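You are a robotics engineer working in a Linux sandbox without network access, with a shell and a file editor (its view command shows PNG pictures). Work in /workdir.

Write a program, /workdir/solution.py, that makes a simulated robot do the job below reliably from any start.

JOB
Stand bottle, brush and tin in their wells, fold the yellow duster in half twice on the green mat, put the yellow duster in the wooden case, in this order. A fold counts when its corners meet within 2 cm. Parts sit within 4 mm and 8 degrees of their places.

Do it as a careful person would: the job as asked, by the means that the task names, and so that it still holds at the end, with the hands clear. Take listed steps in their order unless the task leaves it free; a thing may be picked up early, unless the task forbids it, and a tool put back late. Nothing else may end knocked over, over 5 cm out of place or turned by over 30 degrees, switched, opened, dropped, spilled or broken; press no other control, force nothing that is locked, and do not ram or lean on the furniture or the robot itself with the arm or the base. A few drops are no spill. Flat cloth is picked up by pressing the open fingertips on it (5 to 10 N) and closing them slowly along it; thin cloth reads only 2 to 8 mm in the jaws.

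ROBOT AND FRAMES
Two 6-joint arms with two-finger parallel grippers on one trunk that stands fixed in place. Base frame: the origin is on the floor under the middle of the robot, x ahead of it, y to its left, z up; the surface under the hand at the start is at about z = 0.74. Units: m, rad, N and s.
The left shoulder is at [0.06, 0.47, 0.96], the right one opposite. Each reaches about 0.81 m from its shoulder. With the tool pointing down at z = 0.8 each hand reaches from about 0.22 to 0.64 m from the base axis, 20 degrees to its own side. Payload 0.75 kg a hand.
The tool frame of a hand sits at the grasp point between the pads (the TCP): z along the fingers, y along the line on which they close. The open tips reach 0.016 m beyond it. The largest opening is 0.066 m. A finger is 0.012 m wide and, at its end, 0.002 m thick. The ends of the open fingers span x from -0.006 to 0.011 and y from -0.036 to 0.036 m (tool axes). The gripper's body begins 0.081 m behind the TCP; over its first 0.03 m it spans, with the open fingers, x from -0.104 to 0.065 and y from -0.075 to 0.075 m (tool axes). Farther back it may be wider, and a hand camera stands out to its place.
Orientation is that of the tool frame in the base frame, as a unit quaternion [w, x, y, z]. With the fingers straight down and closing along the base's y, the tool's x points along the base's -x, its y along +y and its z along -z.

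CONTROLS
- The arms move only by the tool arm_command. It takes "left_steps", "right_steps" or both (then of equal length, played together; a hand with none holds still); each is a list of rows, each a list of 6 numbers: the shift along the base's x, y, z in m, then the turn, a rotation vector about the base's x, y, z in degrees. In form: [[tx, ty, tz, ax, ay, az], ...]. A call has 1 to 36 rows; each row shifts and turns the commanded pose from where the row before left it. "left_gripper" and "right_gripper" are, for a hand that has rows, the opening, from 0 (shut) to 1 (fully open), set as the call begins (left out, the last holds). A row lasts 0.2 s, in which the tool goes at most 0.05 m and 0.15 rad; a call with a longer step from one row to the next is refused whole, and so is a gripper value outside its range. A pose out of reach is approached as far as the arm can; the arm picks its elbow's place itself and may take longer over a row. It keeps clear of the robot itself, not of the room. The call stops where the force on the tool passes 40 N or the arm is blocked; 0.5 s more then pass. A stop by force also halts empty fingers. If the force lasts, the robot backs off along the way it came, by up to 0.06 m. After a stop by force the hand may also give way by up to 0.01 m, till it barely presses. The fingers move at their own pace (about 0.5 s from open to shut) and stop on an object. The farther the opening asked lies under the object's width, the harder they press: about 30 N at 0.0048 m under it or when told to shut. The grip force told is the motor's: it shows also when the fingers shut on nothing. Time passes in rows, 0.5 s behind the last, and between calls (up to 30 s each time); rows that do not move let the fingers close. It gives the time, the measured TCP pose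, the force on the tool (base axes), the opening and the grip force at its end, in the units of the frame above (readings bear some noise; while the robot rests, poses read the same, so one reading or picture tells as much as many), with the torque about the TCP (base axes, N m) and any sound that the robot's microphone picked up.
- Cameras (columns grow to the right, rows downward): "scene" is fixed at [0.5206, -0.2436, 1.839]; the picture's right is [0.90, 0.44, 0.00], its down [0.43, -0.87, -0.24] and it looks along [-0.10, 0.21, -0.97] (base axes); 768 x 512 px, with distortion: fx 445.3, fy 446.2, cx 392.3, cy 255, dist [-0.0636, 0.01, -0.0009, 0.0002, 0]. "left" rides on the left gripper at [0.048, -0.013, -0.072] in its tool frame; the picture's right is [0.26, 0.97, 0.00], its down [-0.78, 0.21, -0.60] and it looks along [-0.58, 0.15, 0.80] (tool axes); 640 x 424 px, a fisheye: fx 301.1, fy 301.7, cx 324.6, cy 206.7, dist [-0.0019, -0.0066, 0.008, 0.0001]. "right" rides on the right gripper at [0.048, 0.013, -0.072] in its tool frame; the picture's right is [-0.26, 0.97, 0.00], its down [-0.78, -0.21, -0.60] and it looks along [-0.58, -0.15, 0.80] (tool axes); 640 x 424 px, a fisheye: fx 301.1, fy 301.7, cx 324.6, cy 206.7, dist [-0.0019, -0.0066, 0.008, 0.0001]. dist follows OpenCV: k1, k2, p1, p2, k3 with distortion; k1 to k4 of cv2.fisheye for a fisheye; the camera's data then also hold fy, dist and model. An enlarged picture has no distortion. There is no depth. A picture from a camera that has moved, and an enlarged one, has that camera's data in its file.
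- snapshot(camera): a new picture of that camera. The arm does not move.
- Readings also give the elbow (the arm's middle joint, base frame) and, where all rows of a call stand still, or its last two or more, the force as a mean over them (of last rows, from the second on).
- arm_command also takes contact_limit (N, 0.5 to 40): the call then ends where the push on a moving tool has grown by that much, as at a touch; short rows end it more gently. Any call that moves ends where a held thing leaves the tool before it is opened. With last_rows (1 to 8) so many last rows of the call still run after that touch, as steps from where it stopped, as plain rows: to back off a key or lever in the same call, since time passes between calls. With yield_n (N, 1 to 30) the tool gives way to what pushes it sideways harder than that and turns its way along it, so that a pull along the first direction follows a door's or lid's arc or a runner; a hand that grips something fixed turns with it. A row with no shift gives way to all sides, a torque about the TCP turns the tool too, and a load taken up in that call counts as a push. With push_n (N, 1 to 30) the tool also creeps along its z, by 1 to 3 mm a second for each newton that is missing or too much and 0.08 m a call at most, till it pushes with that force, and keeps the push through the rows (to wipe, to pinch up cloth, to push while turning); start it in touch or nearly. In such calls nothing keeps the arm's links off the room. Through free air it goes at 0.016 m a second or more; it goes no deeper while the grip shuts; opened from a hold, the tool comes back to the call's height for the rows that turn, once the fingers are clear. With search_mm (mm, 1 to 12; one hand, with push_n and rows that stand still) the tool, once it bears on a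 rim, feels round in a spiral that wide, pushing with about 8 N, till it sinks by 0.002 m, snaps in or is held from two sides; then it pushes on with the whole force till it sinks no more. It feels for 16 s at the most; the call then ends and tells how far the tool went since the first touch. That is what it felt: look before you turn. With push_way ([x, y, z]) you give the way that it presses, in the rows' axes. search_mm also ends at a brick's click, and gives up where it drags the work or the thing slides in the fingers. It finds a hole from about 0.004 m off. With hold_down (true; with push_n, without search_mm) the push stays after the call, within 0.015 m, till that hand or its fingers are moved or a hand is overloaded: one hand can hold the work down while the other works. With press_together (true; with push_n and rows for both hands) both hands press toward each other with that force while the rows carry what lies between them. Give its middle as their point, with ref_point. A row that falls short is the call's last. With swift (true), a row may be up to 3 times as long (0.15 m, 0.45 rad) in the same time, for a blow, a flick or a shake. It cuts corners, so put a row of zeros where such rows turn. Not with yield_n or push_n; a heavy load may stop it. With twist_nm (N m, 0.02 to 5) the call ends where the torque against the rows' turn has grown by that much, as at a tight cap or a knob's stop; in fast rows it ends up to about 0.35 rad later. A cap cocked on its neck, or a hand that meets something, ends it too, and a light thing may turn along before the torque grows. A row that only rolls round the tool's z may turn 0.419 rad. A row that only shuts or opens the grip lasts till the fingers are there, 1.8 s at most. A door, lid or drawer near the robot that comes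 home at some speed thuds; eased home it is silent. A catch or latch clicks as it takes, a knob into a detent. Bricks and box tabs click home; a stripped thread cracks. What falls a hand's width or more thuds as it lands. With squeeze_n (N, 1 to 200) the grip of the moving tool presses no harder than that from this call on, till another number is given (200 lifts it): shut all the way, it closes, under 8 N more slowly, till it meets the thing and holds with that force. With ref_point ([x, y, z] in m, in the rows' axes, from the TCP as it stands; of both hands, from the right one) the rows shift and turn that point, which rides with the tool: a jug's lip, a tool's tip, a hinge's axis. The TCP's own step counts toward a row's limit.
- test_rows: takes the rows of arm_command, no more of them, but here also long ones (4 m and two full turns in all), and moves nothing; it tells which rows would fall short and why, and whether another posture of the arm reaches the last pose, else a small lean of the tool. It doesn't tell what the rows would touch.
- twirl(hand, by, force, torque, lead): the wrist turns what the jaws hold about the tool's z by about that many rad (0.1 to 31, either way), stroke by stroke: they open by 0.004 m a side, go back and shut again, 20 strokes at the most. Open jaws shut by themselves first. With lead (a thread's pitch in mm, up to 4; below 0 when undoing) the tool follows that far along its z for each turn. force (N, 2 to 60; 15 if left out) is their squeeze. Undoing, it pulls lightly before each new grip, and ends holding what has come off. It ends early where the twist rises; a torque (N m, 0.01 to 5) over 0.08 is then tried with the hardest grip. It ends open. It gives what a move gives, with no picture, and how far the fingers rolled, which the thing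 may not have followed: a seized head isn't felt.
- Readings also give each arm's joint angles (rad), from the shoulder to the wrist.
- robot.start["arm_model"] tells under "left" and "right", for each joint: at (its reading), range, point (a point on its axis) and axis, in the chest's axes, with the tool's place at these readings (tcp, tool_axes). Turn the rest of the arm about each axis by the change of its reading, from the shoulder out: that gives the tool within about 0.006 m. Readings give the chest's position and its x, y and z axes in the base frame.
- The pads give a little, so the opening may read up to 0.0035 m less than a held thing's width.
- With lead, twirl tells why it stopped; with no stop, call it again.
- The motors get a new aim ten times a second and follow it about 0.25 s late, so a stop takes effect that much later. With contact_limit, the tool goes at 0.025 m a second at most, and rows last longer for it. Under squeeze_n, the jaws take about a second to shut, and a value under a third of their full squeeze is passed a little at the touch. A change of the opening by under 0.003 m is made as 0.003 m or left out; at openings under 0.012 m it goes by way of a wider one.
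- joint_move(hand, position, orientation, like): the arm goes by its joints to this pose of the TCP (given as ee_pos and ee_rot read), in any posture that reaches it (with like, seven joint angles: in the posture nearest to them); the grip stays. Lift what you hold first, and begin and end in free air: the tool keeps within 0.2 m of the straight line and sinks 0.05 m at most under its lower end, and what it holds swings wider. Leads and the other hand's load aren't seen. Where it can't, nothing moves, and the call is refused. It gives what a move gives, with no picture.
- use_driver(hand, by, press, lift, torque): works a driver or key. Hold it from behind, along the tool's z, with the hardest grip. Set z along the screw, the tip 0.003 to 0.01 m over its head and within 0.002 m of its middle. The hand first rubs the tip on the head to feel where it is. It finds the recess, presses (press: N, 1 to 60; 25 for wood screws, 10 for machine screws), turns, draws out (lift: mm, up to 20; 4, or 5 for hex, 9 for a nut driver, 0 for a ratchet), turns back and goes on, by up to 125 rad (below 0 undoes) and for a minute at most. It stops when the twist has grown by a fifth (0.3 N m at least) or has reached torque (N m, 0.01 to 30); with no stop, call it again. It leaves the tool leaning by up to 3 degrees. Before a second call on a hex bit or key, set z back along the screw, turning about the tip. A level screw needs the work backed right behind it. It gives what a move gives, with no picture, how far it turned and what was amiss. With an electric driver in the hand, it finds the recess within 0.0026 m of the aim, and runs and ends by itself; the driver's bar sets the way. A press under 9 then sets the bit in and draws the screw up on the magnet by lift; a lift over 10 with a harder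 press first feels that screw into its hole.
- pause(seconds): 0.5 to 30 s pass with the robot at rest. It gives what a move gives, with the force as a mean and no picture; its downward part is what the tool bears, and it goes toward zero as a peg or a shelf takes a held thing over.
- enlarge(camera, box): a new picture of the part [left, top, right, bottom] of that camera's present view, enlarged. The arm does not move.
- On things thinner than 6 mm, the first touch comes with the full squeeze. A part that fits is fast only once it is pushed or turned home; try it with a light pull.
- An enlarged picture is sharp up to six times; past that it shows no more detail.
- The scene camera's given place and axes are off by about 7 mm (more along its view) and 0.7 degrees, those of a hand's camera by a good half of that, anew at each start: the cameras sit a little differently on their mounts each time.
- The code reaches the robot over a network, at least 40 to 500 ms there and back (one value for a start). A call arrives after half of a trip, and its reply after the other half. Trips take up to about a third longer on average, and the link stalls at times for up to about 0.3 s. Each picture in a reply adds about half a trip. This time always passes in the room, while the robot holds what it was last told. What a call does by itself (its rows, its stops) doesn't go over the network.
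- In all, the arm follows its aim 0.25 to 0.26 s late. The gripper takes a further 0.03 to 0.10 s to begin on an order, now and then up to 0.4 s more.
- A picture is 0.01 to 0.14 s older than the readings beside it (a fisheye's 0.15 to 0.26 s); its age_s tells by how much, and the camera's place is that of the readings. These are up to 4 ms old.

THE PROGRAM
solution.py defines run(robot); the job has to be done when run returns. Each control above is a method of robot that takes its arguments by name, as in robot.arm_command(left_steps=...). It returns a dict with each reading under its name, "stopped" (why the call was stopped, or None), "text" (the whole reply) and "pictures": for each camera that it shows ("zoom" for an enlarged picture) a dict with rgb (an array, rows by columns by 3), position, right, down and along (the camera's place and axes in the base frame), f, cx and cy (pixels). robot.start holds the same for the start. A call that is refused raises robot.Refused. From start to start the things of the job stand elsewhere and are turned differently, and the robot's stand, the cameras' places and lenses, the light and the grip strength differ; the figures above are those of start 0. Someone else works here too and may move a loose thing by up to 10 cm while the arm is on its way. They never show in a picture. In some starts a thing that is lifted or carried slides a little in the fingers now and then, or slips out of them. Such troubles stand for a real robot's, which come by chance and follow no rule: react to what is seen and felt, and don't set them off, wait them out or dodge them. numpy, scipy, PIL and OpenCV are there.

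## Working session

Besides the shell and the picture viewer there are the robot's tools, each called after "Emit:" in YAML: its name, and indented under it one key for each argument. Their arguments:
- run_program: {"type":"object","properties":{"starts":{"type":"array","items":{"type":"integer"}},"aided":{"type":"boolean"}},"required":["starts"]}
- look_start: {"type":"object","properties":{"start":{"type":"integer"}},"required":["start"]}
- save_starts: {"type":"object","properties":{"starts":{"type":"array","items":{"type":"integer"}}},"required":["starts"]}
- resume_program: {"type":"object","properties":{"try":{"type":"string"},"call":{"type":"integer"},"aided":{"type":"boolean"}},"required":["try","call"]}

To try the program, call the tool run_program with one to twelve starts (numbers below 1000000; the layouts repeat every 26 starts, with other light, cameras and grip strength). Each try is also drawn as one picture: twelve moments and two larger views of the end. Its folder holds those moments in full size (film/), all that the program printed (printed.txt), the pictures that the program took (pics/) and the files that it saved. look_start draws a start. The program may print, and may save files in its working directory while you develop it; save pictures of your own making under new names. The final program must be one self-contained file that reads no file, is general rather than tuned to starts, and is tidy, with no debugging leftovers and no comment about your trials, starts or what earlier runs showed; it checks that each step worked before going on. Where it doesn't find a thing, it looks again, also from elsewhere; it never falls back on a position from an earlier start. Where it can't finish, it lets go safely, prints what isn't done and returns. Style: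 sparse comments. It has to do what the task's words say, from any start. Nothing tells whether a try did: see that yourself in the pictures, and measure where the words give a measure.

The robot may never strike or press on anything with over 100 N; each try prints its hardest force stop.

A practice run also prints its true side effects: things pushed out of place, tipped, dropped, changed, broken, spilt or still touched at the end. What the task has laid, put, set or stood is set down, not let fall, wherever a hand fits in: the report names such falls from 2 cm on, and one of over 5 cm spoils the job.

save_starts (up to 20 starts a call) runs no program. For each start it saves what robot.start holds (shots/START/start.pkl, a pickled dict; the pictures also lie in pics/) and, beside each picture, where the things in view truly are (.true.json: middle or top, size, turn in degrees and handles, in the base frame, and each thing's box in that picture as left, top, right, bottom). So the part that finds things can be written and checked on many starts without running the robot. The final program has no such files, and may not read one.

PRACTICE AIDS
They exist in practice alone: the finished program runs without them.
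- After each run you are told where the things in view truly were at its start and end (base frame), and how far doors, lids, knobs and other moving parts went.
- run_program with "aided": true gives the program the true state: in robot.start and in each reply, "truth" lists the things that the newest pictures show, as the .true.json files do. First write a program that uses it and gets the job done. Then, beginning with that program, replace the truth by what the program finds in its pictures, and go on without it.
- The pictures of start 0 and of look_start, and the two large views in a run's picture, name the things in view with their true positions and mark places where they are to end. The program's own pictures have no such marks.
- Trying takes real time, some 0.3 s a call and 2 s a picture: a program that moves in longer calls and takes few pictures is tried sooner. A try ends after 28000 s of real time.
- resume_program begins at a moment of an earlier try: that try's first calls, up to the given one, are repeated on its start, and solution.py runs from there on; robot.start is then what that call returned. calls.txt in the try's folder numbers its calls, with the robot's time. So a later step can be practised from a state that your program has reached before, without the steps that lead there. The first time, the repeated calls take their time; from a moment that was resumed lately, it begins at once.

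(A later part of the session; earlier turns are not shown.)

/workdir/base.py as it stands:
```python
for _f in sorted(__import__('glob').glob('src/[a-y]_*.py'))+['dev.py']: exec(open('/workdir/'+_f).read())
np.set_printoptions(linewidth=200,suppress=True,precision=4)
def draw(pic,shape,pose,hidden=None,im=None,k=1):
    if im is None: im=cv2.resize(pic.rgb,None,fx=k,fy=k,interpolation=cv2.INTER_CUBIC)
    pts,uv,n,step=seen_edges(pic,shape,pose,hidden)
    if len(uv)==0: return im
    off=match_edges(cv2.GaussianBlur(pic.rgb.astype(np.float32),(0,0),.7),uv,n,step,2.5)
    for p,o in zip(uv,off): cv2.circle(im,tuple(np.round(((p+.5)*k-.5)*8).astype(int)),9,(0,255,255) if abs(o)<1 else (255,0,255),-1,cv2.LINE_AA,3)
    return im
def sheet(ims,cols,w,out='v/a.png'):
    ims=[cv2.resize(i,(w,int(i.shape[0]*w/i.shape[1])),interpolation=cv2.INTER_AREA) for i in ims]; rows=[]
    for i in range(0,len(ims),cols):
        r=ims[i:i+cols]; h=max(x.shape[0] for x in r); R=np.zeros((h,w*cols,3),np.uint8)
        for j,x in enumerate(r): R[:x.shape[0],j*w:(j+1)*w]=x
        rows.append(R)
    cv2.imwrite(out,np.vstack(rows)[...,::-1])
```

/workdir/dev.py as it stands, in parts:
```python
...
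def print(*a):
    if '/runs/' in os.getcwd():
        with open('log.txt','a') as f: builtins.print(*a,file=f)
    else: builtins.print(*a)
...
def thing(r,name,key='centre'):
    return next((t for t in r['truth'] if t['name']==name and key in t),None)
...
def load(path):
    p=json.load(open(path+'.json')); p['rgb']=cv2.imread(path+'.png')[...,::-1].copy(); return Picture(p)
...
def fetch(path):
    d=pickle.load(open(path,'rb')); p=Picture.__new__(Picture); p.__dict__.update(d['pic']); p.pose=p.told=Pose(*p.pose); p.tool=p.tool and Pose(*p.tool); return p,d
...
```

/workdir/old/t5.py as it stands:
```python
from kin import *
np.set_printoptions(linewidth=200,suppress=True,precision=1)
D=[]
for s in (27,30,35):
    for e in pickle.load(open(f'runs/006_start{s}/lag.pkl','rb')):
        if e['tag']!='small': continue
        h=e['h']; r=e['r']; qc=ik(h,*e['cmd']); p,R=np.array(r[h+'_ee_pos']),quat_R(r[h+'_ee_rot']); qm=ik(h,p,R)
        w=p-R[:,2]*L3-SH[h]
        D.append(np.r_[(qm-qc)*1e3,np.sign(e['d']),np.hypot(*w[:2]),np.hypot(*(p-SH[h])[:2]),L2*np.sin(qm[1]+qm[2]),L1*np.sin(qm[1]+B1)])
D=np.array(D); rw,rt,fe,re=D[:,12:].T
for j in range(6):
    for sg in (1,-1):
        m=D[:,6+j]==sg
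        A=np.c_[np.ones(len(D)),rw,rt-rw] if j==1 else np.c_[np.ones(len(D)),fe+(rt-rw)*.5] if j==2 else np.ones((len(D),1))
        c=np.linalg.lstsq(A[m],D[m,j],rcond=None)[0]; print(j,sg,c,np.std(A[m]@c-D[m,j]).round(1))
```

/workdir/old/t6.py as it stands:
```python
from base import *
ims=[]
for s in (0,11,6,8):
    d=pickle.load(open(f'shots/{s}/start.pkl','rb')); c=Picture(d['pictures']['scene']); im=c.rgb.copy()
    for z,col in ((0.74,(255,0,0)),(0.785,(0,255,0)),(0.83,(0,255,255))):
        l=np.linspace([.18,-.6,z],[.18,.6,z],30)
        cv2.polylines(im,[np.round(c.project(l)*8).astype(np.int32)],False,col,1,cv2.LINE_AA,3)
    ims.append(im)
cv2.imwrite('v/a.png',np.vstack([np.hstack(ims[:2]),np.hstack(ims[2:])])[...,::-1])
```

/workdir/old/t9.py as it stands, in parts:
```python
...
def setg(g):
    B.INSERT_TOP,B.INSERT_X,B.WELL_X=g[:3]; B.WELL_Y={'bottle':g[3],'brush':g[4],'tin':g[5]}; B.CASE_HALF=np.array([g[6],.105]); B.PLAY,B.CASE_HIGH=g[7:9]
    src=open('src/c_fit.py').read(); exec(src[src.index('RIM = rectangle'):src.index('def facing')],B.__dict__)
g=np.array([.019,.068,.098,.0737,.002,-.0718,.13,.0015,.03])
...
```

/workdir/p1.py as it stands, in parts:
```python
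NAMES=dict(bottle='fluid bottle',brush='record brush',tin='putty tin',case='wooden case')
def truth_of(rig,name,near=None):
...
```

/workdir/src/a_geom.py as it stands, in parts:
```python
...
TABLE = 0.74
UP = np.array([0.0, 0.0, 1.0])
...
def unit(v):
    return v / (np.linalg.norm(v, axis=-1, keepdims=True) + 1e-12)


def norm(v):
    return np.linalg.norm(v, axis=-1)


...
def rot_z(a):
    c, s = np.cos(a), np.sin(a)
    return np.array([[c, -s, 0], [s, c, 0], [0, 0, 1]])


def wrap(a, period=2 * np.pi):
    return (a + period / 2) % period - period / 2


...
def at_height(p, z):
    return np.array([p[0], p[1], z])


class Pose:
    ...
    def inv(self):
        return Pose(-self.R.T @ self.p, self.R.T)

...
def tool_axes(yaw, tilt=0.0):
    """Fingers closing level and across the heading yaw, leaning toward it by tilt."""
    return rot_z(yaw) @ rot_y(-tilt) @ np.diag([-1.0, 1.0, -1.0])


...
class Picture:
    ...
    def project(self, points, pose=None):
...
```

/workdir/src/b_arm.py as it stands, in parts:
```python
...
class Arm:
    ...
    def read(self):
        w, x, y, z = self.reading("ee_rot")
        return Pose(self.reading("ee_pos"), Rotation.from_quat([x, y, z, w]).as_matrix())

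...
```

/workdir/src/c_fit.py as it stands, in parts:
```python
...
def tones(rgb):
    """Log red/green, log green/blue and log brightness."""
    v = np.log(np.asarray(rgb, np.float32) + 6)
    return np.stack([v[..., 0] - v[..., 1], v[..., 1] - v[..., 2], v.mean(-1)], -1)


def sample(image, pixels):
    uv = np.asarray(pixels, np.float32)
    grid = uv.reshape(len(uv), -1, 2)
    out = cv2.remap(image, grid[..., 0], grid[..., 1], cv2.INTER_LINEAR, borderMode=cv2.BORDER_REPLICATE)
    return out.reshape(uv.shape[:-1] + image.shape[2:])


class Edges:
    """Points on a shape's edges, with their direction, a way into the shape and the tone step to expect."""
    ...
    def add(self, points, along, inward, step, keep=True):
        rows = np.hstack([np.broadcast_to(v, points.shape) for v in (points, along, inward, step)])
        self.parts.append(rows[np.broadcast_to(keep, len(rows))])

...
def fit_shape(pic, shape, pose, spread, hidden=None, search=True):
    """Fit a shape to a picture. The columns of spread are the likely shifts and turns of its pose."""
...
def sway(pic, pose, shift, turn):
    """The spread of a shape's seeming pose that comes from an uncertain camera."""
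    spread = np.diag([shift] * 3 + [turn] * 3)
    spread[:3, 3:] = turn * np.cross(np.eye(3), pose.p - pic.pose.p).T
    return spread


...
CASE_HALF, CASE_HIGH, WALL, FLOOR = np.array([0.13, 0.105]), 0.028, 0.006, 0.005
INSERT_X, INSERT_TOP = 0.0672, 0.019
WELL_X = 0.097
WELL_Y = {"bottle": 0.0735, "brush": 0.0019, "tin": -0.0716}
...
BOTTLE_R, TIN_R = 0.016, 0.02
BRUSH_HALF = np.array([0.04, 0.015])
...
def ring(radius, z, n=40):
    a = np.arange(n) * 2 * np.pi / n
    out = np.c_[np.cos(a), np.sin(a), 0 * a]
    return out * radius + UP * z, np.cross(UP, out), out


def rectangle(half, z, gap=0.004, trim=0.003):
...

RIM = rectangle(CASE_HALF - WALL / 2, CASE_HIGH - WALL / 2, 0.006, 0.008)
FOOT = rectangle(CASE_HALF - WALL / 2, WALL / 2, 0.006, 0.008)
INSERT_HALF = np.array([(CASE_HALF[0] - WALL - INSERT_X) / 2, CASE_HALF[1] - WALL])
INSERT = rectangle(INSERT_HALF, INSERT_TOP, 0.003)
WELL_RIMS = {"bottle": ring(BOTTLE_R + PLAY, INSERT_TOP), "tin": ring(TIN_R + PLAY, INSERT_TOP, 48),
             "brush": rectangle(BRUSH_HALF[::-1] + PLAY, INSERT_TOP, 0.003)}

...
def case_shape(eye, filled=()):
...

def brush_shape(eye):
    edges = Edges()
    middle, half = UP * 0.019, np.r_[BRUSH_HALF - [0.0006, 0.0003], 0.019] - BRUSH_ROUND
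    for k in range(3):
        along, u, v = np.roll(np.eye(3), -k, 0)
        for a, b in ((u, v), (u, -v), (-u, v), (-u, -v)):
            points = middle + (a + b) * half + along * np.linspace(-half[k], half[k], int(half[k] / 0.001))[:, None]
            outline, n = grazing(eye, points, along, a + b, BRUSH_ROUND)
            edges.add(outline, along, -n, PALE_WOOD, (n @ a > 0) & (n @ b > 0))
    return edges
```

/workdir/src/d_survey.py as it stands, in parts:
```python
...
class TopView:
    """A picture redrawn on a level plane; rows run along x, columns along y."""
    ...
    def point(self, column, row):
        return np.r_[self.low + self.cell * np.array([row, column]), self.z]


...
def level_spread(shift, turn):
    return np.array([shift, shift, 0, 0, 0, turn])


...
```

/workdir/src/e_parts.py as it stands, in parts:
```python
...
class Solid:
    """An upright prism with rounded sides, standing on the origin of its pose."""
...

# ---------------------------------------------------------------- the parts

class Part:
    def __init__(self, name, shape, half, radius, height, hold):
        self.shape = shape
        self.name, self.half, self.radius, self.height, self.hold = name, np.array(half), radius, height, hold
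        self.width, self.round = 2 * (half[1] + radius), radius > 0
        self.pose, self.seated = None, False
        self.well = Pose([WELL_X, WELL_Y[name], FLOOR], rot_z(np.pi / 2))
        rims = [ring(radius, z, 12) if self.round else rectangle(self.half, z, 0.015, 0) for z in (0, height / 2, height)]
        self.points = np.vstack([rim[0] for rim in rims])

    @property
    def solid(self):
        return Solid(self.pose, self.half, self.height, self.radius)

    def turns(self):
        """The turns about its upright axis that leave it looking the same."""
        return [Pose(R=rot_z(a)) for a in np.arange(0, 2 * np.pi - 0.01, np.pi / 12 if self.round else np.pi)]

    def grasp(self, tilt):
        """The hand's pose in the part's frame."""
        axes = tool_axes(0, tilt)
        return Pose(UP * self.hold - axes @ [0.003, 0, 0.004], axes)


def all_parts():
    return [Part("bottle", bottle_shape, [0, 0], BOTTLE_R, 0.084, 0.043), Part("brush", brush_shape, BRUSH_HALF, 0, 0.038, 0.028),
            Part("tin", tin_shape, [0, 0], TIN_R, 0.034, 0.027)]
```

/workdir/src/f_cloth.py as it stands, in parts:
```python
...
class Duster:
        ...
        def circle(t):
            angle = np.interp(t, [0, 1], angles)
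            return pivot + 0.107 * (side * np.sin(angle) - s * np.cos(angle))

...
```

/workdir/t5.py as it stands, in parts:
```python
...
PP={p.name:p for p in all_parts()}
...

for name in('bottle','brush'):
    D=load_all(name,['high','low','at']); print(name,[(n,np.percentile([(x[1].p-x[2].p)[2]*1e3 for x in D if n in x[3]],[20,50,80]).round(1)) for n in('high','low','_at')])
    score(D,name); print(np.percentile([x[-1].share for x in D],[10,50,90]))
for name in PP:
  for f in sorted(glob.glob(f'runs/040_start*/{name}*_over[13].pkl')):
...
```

```bash
cd /workdir; python3 - <<'E'
s=open('src/c_fit.py').read()
s=s.replace("""RIM = rectangle(CASE_HALF - WALL / 2, CASE_HIGH - WALL / 2, 0.006, 0.008)
FOOT = rectangle(CASE_HALF - WALL / 2, WALL / 2, 0.006, 0.008)
""","""RIM = rectangle(CASE_HALF - WALL / 2, CASE_HIGH - WALL / 2, 0.003, 0.008)
FOOT = rectangle(CASE_HALF - WALL / 2, WALL / 2, 0.004, 0.008)
""").replace("INSERT = rectangle(INSERT_HALF, INSERT_TOP, 0.003)","INSERT = rectangle(INSERT_HALF, INSERT_TOP, 0.002)").replace("INSERT_TOP, 0.003)}","INSERT_TOP, 0.002)}").replace("PLAY, INSERT_TOP),","PLAY, INSERT_TOP, 56),").replace("INSERT_TOP, 48)","INSERT_TOP, 64)")
open('src/c_fit.py','w').write(s)
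s=open('t5.py').read(); i=s.index("for name in('bottle','brush')"); j=s.index("for name in PP:")
s=s[:i]+"ims=[]\n"+s[j:]+"""
    if 'over3' in f and (f[14:16] in('8/','24') or 'tin' in f or 'bottle2' in f):
        im=draw(p,lambda e:case_shape(e,filled),C.pose,hid,k=2); im=draw(p,part.shape,F.pose,p.hidden,im=im,k=2); ims.append(im[:680,200:1100])
sheet(ims[:6],3,520)
"""
open('t6.py','w').write(s)
E
python3 t6.py | grep over3
```

```text
14/bottle2_over3 0.71 0.59/45 [-3, 0, 2] lean 0.3/0 
3/bottle1_over3 0.86 0.63/53 [-3, -1, 5] lean 0.5/0 
8/bottle1_over3 0.77 0.92/96 [-2, 0, -1] lean 0.6/0 
14/brush3_over3 0.68 1.00/40 [-2, 1, 3] lean 0.4/2 yaw -89.7 -90.0
24/brush4_over3 0.86 0.92/85 [-3, 2, 0] lean 0.7/3 yaw 89.6 89.0
8/brush2_over3 0.90 0.95/90 [-1, 1, 0] lean 0.2/1 yaw 88.9 89.0
14/tin4_over3 0.88 0.76/56 [0, -3, -4] lean 0.3/6 
24/tin6_over3 0.96 0.67/29 [-1, 0, -2] lean 0.4/1 
3/tin3_over3 0.90 0.62/40 [-1, 0, -1] lean 0.0/1 
```

View /workdir/v/a.png

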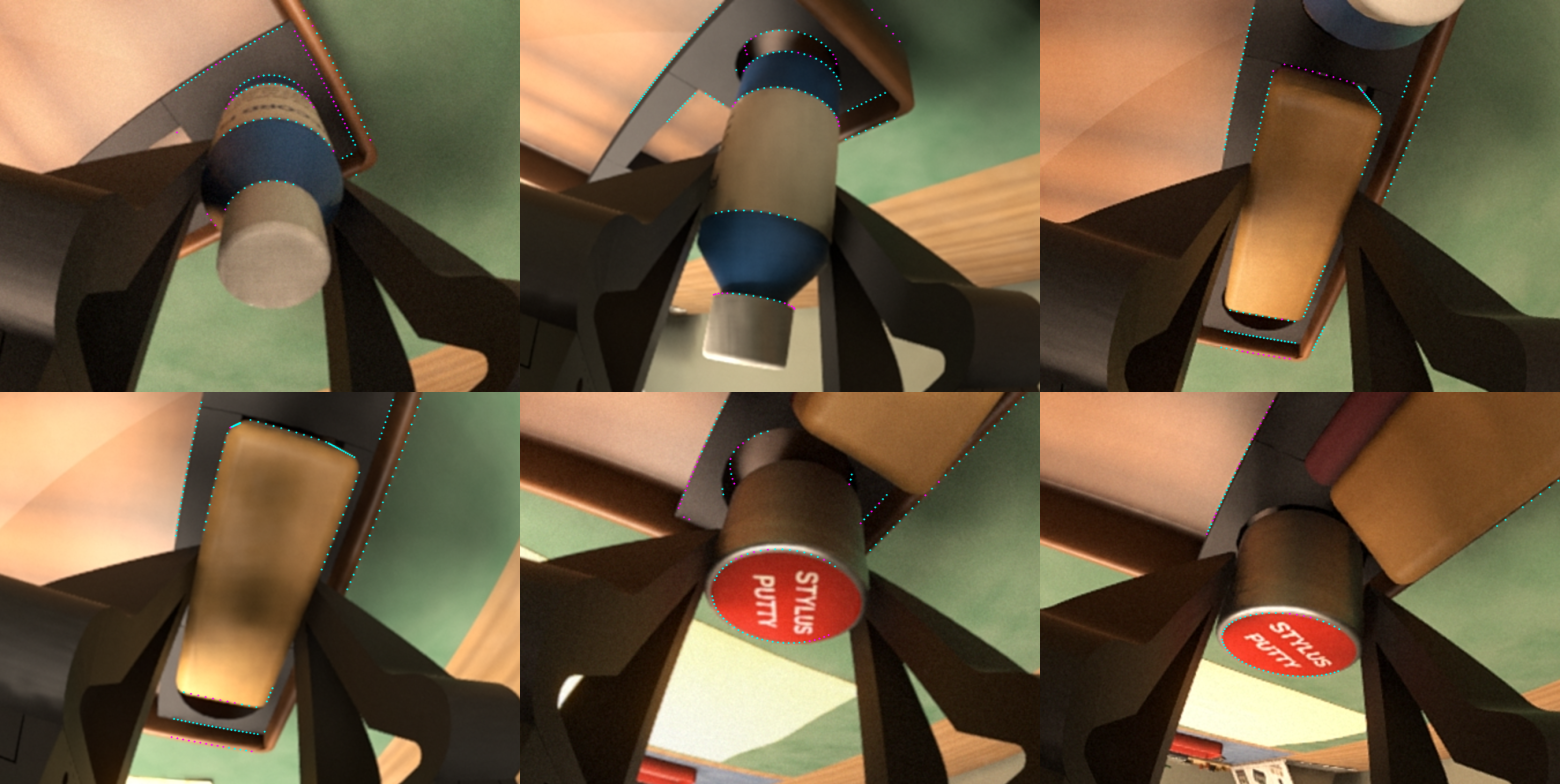

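```bash
cd /workdir; cat > t7.py <<'E'
exec(open('base.py').read()); L=pickle.load(open('layouts.pkl','rb')); ims=[]
for k in 'btr':
  for s in range(26):
    p=load(f'shots/{s}/pics/000_scene'); c=p.project(np.array(L[s][k]['centre'])).astype(int); ims.append(cv2.resize(p.rgb[c[1]-24:c[1]+24,c[0]-24:c[0]+24],(120,120),interpolation=cv2.INTER_CUBIC))
sheet(ims,13,110); print(fetch('runs/040_start8/end.pkl')[0].size)
E
python3 t7.py
```

```text
[768 512]
```

View /workdir/v/a.png

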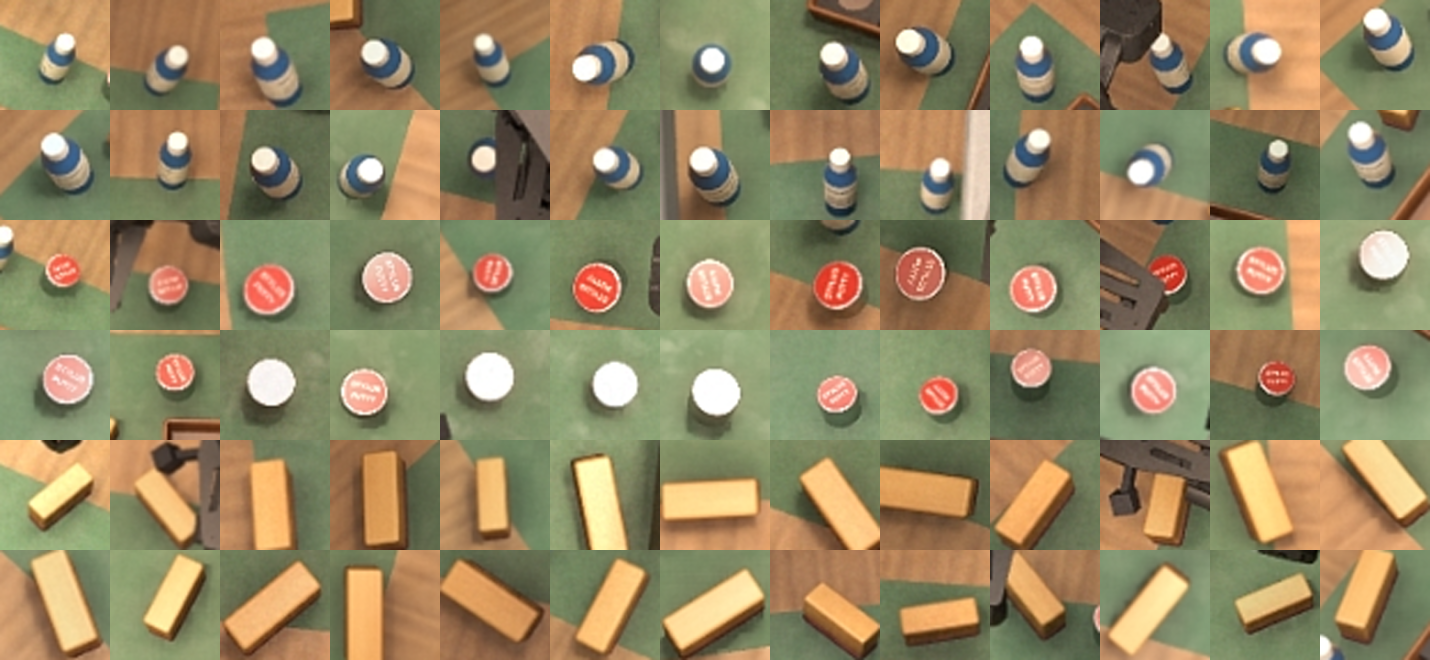

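```bash
cd /workdir; python3 - <<'E'
s=open('src/c_fit.py').read()
s=s.replace('''def brush_shape(eye):''','''def glaring_tin_shape(eye):
    edges = Edges()
    points, along, out = ring(TIN_R - 0.0006, 0.0335, 72)
    edges.add(points, along, -out, [0, -1.0, 1.5], eye[2] > 0.034)
    return edges


def brush_shape(eye):''')
open('src/c_fit.py','w').write(s)
s=open('src/e_parts.py').read()
s=s[:s.index("# ---------------------------------------------------------------- the parts")]
s+='''# ---------------------------------------------------------------- the parts

def cover(pic, points):
    """Mark what lies behind a convex thing as hidden."""
    if ((points - pic.pose.p) @ pic.pose.R[:, 2]).max() > 0:
        cv2.fillConvexPoly(pic.hidden, cv2.convexHull(np.clip(pic.project(points), -3e3, 3e3).astype(np.int32)), 255)


class Part:
    """A thing that goes into a well. Its pose is that of its foot; a long one lies along its x."""

    def __init__(self, name, shapes, half, radius, height, hold, mark):
        self.name, self.shapes, self.half, self.radius = name, shapes, np.array(half), radius
        self.height, self.hold, self.mark = height, hold, mark
        self.width, self.round = 2 * (half[1] + radius), radius > 0
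        self.pose, self.seated = None, False
        self.well = Pose([WELL_X, WELL_Y[name], FLOOR], rot_z(np.pi / 2))
        rims = [ring(radius, z, 12) if self.round else rectangle(self.half, z, 0.015, 0) for z in (0, height / 2, height)]
        self.points = np.vstack([rim[0] for rim in rims])

    @property
    def solid(self):
        return Solid(self.pose, self.half, self.height, self.radius)

    def hull(self, pose):
        return pose @ (self.points + unit(self.points * [1, 1, 0]) * 0.002)

    def turns(self):
        """The turns about its upright axis that leave it looking the same."""
        return [Pose(R=rot_z(a)) for a in np.arange(0, 2 * np.pi - 0.01, np.pi / 12 if self.round else np.pi)]

    def like(self, pose, other):
        """The pose, among those that look the same, that is turned most like the other."""
        turn = wrap((pose.inv() @ other).yaw)
        return pose @ Pose(R=rot_z(turn if self.round else turn - wrap(turn, np.pi)))

    def grasp(self, tilt):
        """The hand's pose in the part's frame."""
        axes = tool_axes(0, tilt)
        return Pose(UP * self.hold - axes @ [0.003, 0, 0.004], axes)

    def fit(self, pic, pose, spread, search=True):
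        fits = [fit_shape(pic, shape, pose, spread, pic.hidden, search) for shape in self.shapes]
        return next((fit for fit in fits if fit.share > 0.6), max(fits, key=lambda fit: fit.share))

    def guesses(self, pic, low, high):
        """Places where a patch of the part's size and colour stands out on all sides."""
        tone, z, inner, outer = self.mark
        view = TopView(pic, low, high, TABLE + z, 0.002)
        feature = sample(tones(cv2.GaussianBlur(pic.rgb, (0, 0), 1)), view.pixels) @ np.float32(tone)
        clear = view.seen & (sample(pic.hidden, view.pixels) == 0)
        x, y = np.mgrid[-28:29, -28:29] * view.cell
        found = []
        for yaw in [0.0] if self.round else np.arange(12) * np.pi / 12:
            u, v = x * np.cos(yaw) + y * np.sin(yaw), y * np.cos(yaw) - x * np.sin(yaw)
            out = np.hypot(u, v) - self.radius if self.round else np.maximum(np.abs(u) - self.half[0], np.abs(v) - self.half[1])
            sector = np.round(np.arctan2(v / self.width, u / (self.half[0] + self.radius) / 2) * 4 / np.pi) % 8
            steps = []
            for k in range(8):
                inside, around = ((sector == k) & (out > a) & (out < b) for a, b in (inner, outer))
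                steps.append(cv2.filter2D(feature, -1, np.float32(inside / inside.sum() - around / around.sum())))
            score = np.sort(steps, 0)[1:5].mean(0) * clear
            peaks = np.argwhere((score == cv2.dilate(score, np.ones((21, 21)))) & (score > 0.15))
            found += [(score[i, j], Pose(at_height(view.point(j, i), TABLE), rot_z(yaw))) for i, j in peaks]
        best = []
        for score, pose in sorted(found, key=lambda f: -f[0]):
            if len(best) < 3 and all(norm(pose.p - other.p) > 0.02 for _, other in best):
                best.append((score, pose))
        return best

    def find(self, pic, low, high):
        """Where it stands in that area, or None."""
        best, most = None, 0.2
        for score, pose in self.guesses(pic, low, high):
            spread = np.hstack([np.diag(level_spread(0.003, 0.1)), sway(pic, pose, 0.003, 0.003)])
            fit = self.fit(pic, pose, spread)
            if fit.share > 0.35 and fit.count > 14 and min(score, 1) * fit.share > most:
                best, most = fit.pose, min(score, 1) * fit.share
        return best and Pose(at_height(best.p, TABLE), rot_z(best.yaw))


def all_parts():
    return [Part("bottle", [bottle_shape], [0, 0], BOTTLE_R, 0.084, 0.04,
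                 ([-1, -1, 0], 0.06, (-0.006, 0), (0.006, 0.014))),
            Part("brush", [brush_shape], BRUSH_HALF, 0, 0.038, 0.029,
                 ([0.4, 2, 1.2], 0.038, (-0.012, -0.002), (0.002, 0.012))),
            Part("tin", [tin_shape, glaring_tin_shape], [0, 0], TIN_R, 0.034, 0.027,
                 ([1, -1.5, 1.2], 0.034, (-0.01, -0.002), (0.003, 0.01)))]
'''
open('src/e_parts.py','w').write(s)
E
cat > t8.py <<'E'
exec(open('base.py').read()); exec(open('p1.py').read()); import glob,time
L=pickle.load(open('layouts.pkl','rb')); PP=all_parts(); t0=time.time()
for part,k in zip(PP,'brt'):
    row=[]
    for s in range(26):
        p=load(f'shots/{s}/pics/000_scene'); c=np.array(L[s][k]['centre']); g=part.guesses(p,[.17,-.35],[.82,.65]); P=part.find(p,[.17,-.35],[.82,.65])
        ok=[norm((q.p-c)[:2])<.03 for _,q in g]; good=max([a for (a,_),o in zip(g,ok) if o]+[0]); bad=max([a for (a,_),o in zip(g,ok) if not o]+[0])
        row.append('%d:%.1f/%.1f%s'%(s,good,bad,'NONE' if P is None else '' if norm((P.p-c)[:2])<.03 else 'WRONG'))
    print(part.name,' '.join(row))
for part in PP:
    row=[]
    for f in sorted(glob.glob(f'runs/0[34][90]_start*/{part.name}*_high.pkl')):
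        p,d=fetch(f); t=thing(dict(truth=d['truth']),NAMES[part.name]); c=np.array(t['centre']); g=part.guesses(p,c-.14,c+.14); P=part.find(p,c-.14,c+.14)
        ok=[norm((q.p-c)[:2])<.03 for _,q in g]; good=max([a for (a,_),o in zip(g,ok) if o]+[0]); bad=max([a for (a,_),o in zip(g,ok) if not o]+[0])
        row.append('%s:%.1f/%.1f%s'%(f.split('start')[1].split('/')[0],good,bad,'NONE' if P is None else '' if norm((P.p-c)[:2])<.03 else 'WRONG'))
    print(part.name,' '.join(row))
print(time.time()-t0)
E
python3 t8.py
```

```text
bottle 0:0.5/0.2 1:0.5/0.2 2:0.5/0.4 3:0.5/0.3 4:0.5/0.3 5:0.6/0.3 6:0.3/0.2NONE 7:0.3/0.4NONE 8:0.7/0.4 9:0.3/0.3NONE 10:0.5/0.3 11:0.5/0.3 12:0.4/0.2 13:0.5/0.6 14:0.6/0.3 15:0.3/0.3NONE 16:0.4/0.3NONE 17:0.0/0.3NONE 18:0.5/0.3NONE 19:0.5/0.4 20:0.4/0.4 21:0.5/0.3NONE 22:0.5/0.3 23:0.4/0.4NONE 24:0.3/0.3NONE 25:0.3/0.3NONE
brush 0:0.0/0.7WRONG 1:0.0/0.8WRONG 2:0.0/1.0WRONG 3:0.0/0.9WRONG 4:0.0/1.2WRONG 5:0.0/0.8WRONG 6:0.0/0.8WRONG 7:0.8/0.9 8:0.9/0.8 9:0.8/0.9 10:0.8/0.6WRONG 11:0.7/0.9 12:0.0/0.8WRONG 13:0.0/0.8WRONG 14:0.0/1.0WRONG 15:0.0/1.2WRONG 16:0.9/0.8 17:0.9/0.8 18:0.9/1.4 19:0.7/0.8WRONG 20:0.7/0.7 21:1.0/1.3 22:0.9/0.8 23:0.0/0.9WRONG 24:0.8/0.8 25:0.9/0.9
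tin 0:0.7/0.6 1:1.0/0.6 2:1.2/0.6 3:1.3/0.9 4:1.1/0.4 5:1.2/0.8 6:1.0/0.7 7:1.1/0.9 8:0.9/1.1 9:1.1/0.5 10:0.7/0.5 11:1.0/0.6 12:1.0/0.7 13:1.1/1.0WRONG 14:1.2/0.7 15:1.3/0.8 16:1.1/0.9 17:1.2/0.5 18:1.2/1.2 19:1.1/0.6 20:1.0/0.5 21:1.0/0.7 22:1.2/0.8 23:1.0/0.9 24:0.6/1.0 25:1.1/0.6
bottle 24:0.2/0.2NONE 6:0.3/0.2NONE 0:0.3/0.2NONE 14:0.6/0.2 24:0.2/0.2NONE 24:0.8/0.3 3:0.6/0.3 8:0.6/0.0
brush 14:0.7/0.7 24:0.6/0.6 6:0.7/0.9 0:0.0/0.8NONE 14:0.6/0.7 14:0.0/0.7NONE 24:0.7/0.7 24:0.0/0.7NONE 3:0.0/0.9WRONG 8:0.7/0.5
tin 16:1.2/0.4 18:1.2/0.8 25:1.1/0.5 0:1.0/0.5 14:1.1/0.5 24:0.9/0.6 24:1.0/0.0 3:1.1/0.4 8:0.7/0.4
101.10034728050232
```

```bash
cd /workdir; python3 - <<'E'
s=open('src/e_parts.py').read()
s=s.replace('''        tone, z, inner, outer = self.mark
''','''        cue, z, inner, outer = self.mark
''').replace('''feature = sample(tones(cv2.GaussianBlur(pic.rgb, (0, 0), 1)), view.pixels) @ np.float32(tone)''','''feature = cue(*sample(tones(cv2.GaussianBlur(pic.rgb, (0, 0), 1)), view.pixels).transpose(2, 0, 1))''')
s=s.replace('''            steps = []
            for k in range(8):
                inside, around = ((sector == k) & (out > a) & (out < b) for a, b in (inner, outer))
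                steps.append(cv2.filter2D(feature, -1, np.float32(inside / inside.sum() - around / around.sum())))
            score = np.sort(steps, 0)[1:5].mean(0) * clear
''','''            inside, around = ((out > a) & (out < b) for a, b in (inner, outer))
            zones = [inside] + [around & (sector == k) for k in range(8)]
            inside, *around = [cv2.filter2D(feature, -1, np.float32(zone / zone.sum())) for zone in zones]
            steps = np.sort(inside - around, 0)
            score = (0.3 * steps[0] + 0.4 * steps[1] + 0.3 * steps[2]) * clear
''')
s=s[:s.index("def all_parts")]+'''def all_parts():
    blue = lambda red, warm, light: 3 * np.clip(-0.1 - red - warm, 0, 0.7)
    pale = lambda red, warm, light: 3 * np.minimum(red, 0.1) + 2 * warm + 1.2 * light
    lid = lambda red, warm, light: red - 1.5 * warm + 1.2 * light
    return [Part("bottle", [bottle_shape], [0, 0], BOTTLE_R, 0.084, 0.04, (blue, 0.06, (-0.008, 0.001), (0.01, 0.02))),
            Part("brush", [brush_shape], BRUSH_HALF, 0, 0.038, 0.029, (pale, 0.038, (-0.012, -0.002), (0.002, 0.014))),
            Part("tin", [tin_shape, glaring_tin_shape], [0, 0], TIN_R, 0.034, 0.027,
                 (lid, 0.034, (-0.01, -0.002), (0.003, 0.01)))]
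'''
s=s.replace("best, most = None, 0.2","best, most = None, 0.12")
open('src/e_parts.py','w').write(s)
E
python3 t8.py
```

```text
bottle 0:0.3/0.0 1:0.2/0.0NONE 2:0.5/0.0 3:0.3/0.0 4:0.3/0.0 5:0.3/0.0 6:0.0/0.0NONE 7:0.3/0.0NONE 8:0.4/0.0 9:0.4/0.0 10:0.3/0.0 11:0.2/0.0NONE 12:0.4/0.0 13:0.5/0.0 14:0.2/0.0 15:0.3/0.0NONE 16:0.2/0.0NONE 17:0.0/0.0NONE 18:0.2/0.0NONE 19:0.3/0.0 20:0.5/0.0 21:0.3/0.0NONE 22:0.5/0.0 23:0.3/0.0NONE 24:0.3/0.0NONE 25:0.5/0.0
brush 0:0.0/0.4WRONG 1:0.6/0.5WRONG 2:0.6/0.7 3:0.6/0.9 4:0.8/0.9 5:1.0/0.6 6:0.5/0.7WRONG 7:0.9/0.7 8:0.8/0.7 9:0.6/0.5 10:0.7/0.5WRONG 11:0.6/0.6WRONG 12:0.7/0.9 13:0.7/0.7 14:0.9/0.6 15:0.8/0.9 16:0.8/0.6WRONG 17:0.8/0.7 18:0.7/0.9 19:1.0/0.7 20:0.7/0.5 21:1.2/0.8 22:0.7/0.5 23:0.6/0.9WRONG 24:1.1/0.7 25:0.8/0.5
tin 0:0.5/0.3 1:0.8/0.3 2:1.1/0.3 3:1.2/0.5 4:1.0/0.3 5:1.2/0.4 6:1.0/0.4 7:1.0/0.9 8:0.8/0.5 9:1.1/0.3 10:0.6/0.3 11:0.9/0.3 12:1.0/0.5 13:1.1/0.9 14:1.2/0.4 15:1.2/0.6 16:1.0/0.4 17:1.2/0.5 18:1.2/1.0 19:1.1/0.5 20:1.0/0.3 21:0.9/0.5 22:0.8/0.7 23:0.9/0.5 24:0.6/0.6 25:1.1/0.3
bottle 24:0.5/0.0 6:0.4/0.0 0:0.6/0.0 14:0.4/0.0 24:0.4/0.0 24:0.5/0.0 3:0.4/0.0 8:0.5/0.0
brush 14:1.0/0.0 24:0.9/0.4 6:0.6/0.4 0:0.5/0.6 14:0.9/0.0 14:0.4/0.2 24:1.0/0.3 24:0.3/0.2 3:0.0/1.0WRONG 8:0.6/0.4
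tin 16:1.1/0.2 18:1.1/0.0 25:1.0/0.2 0:0.8/0.2 14:1.0/0.2 24:0.8/0.0 24:0.9/0.0 3:0.9/0.0 8:0.5/0.0
96.14579153060913
```

```bash
cd /workdir; cat > t9.py <<'E'
exec(open('base.py').read()); exec(open('p1.py').read()); import glob,time
L=pickle.load(open('layouts.pkl','rb')); part=all_parts()[1]; ims=[]
def add(p,c,lo,hi,s):
    for a,q in part.guesses(p,lo,hi):
        F=part.fit(p,q,np.hstack([np.diag(level_spread(0.003, 0.1)), sway(p, q, 0.003, 0.003)]))
        if norm((q.p-c)[:2])>.03 and a*F.share>.25:
            v=TopView(p,q.p-.08,q.p+.08,TABLE+.038,.001); im=v.rgb.copy(); u=((F.pose@rectangle(BRUSH_HALF,0)[0]-v.points[0,0])[:,1::-1]*1e3).astype(int)
            for k in u: cv2.circle(im,tuple(k.tolist()),1,(255,0,255))
            cv2.putText(im,'%s %.1f %.1f'%(s,a,F.share),(2,14),0,.5,(0,0,255),2); ims.append(im[:160,:160])
for s in (0,1,3,6,10,11,16,23,18,12): add(load(f'shots/{s}/pics/000_scene'),np.array(L[s]['r']['centre']),[.17,-.35],[.82,.65],s)
for f in glob.glob('runs/040_start[03]/brush*_high.pkl'):
    p,d=fetch(f); c=np.array(thing(dict(truth=d['truth']),'record brush')['centre']); add(p,c,c-.14,c+.14,'h'); ims.append(cv2.resize(p.rgb,(160,160)))
sheet(ims,10,150)
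E
python3 t9.py
```

```text
(no output)
```

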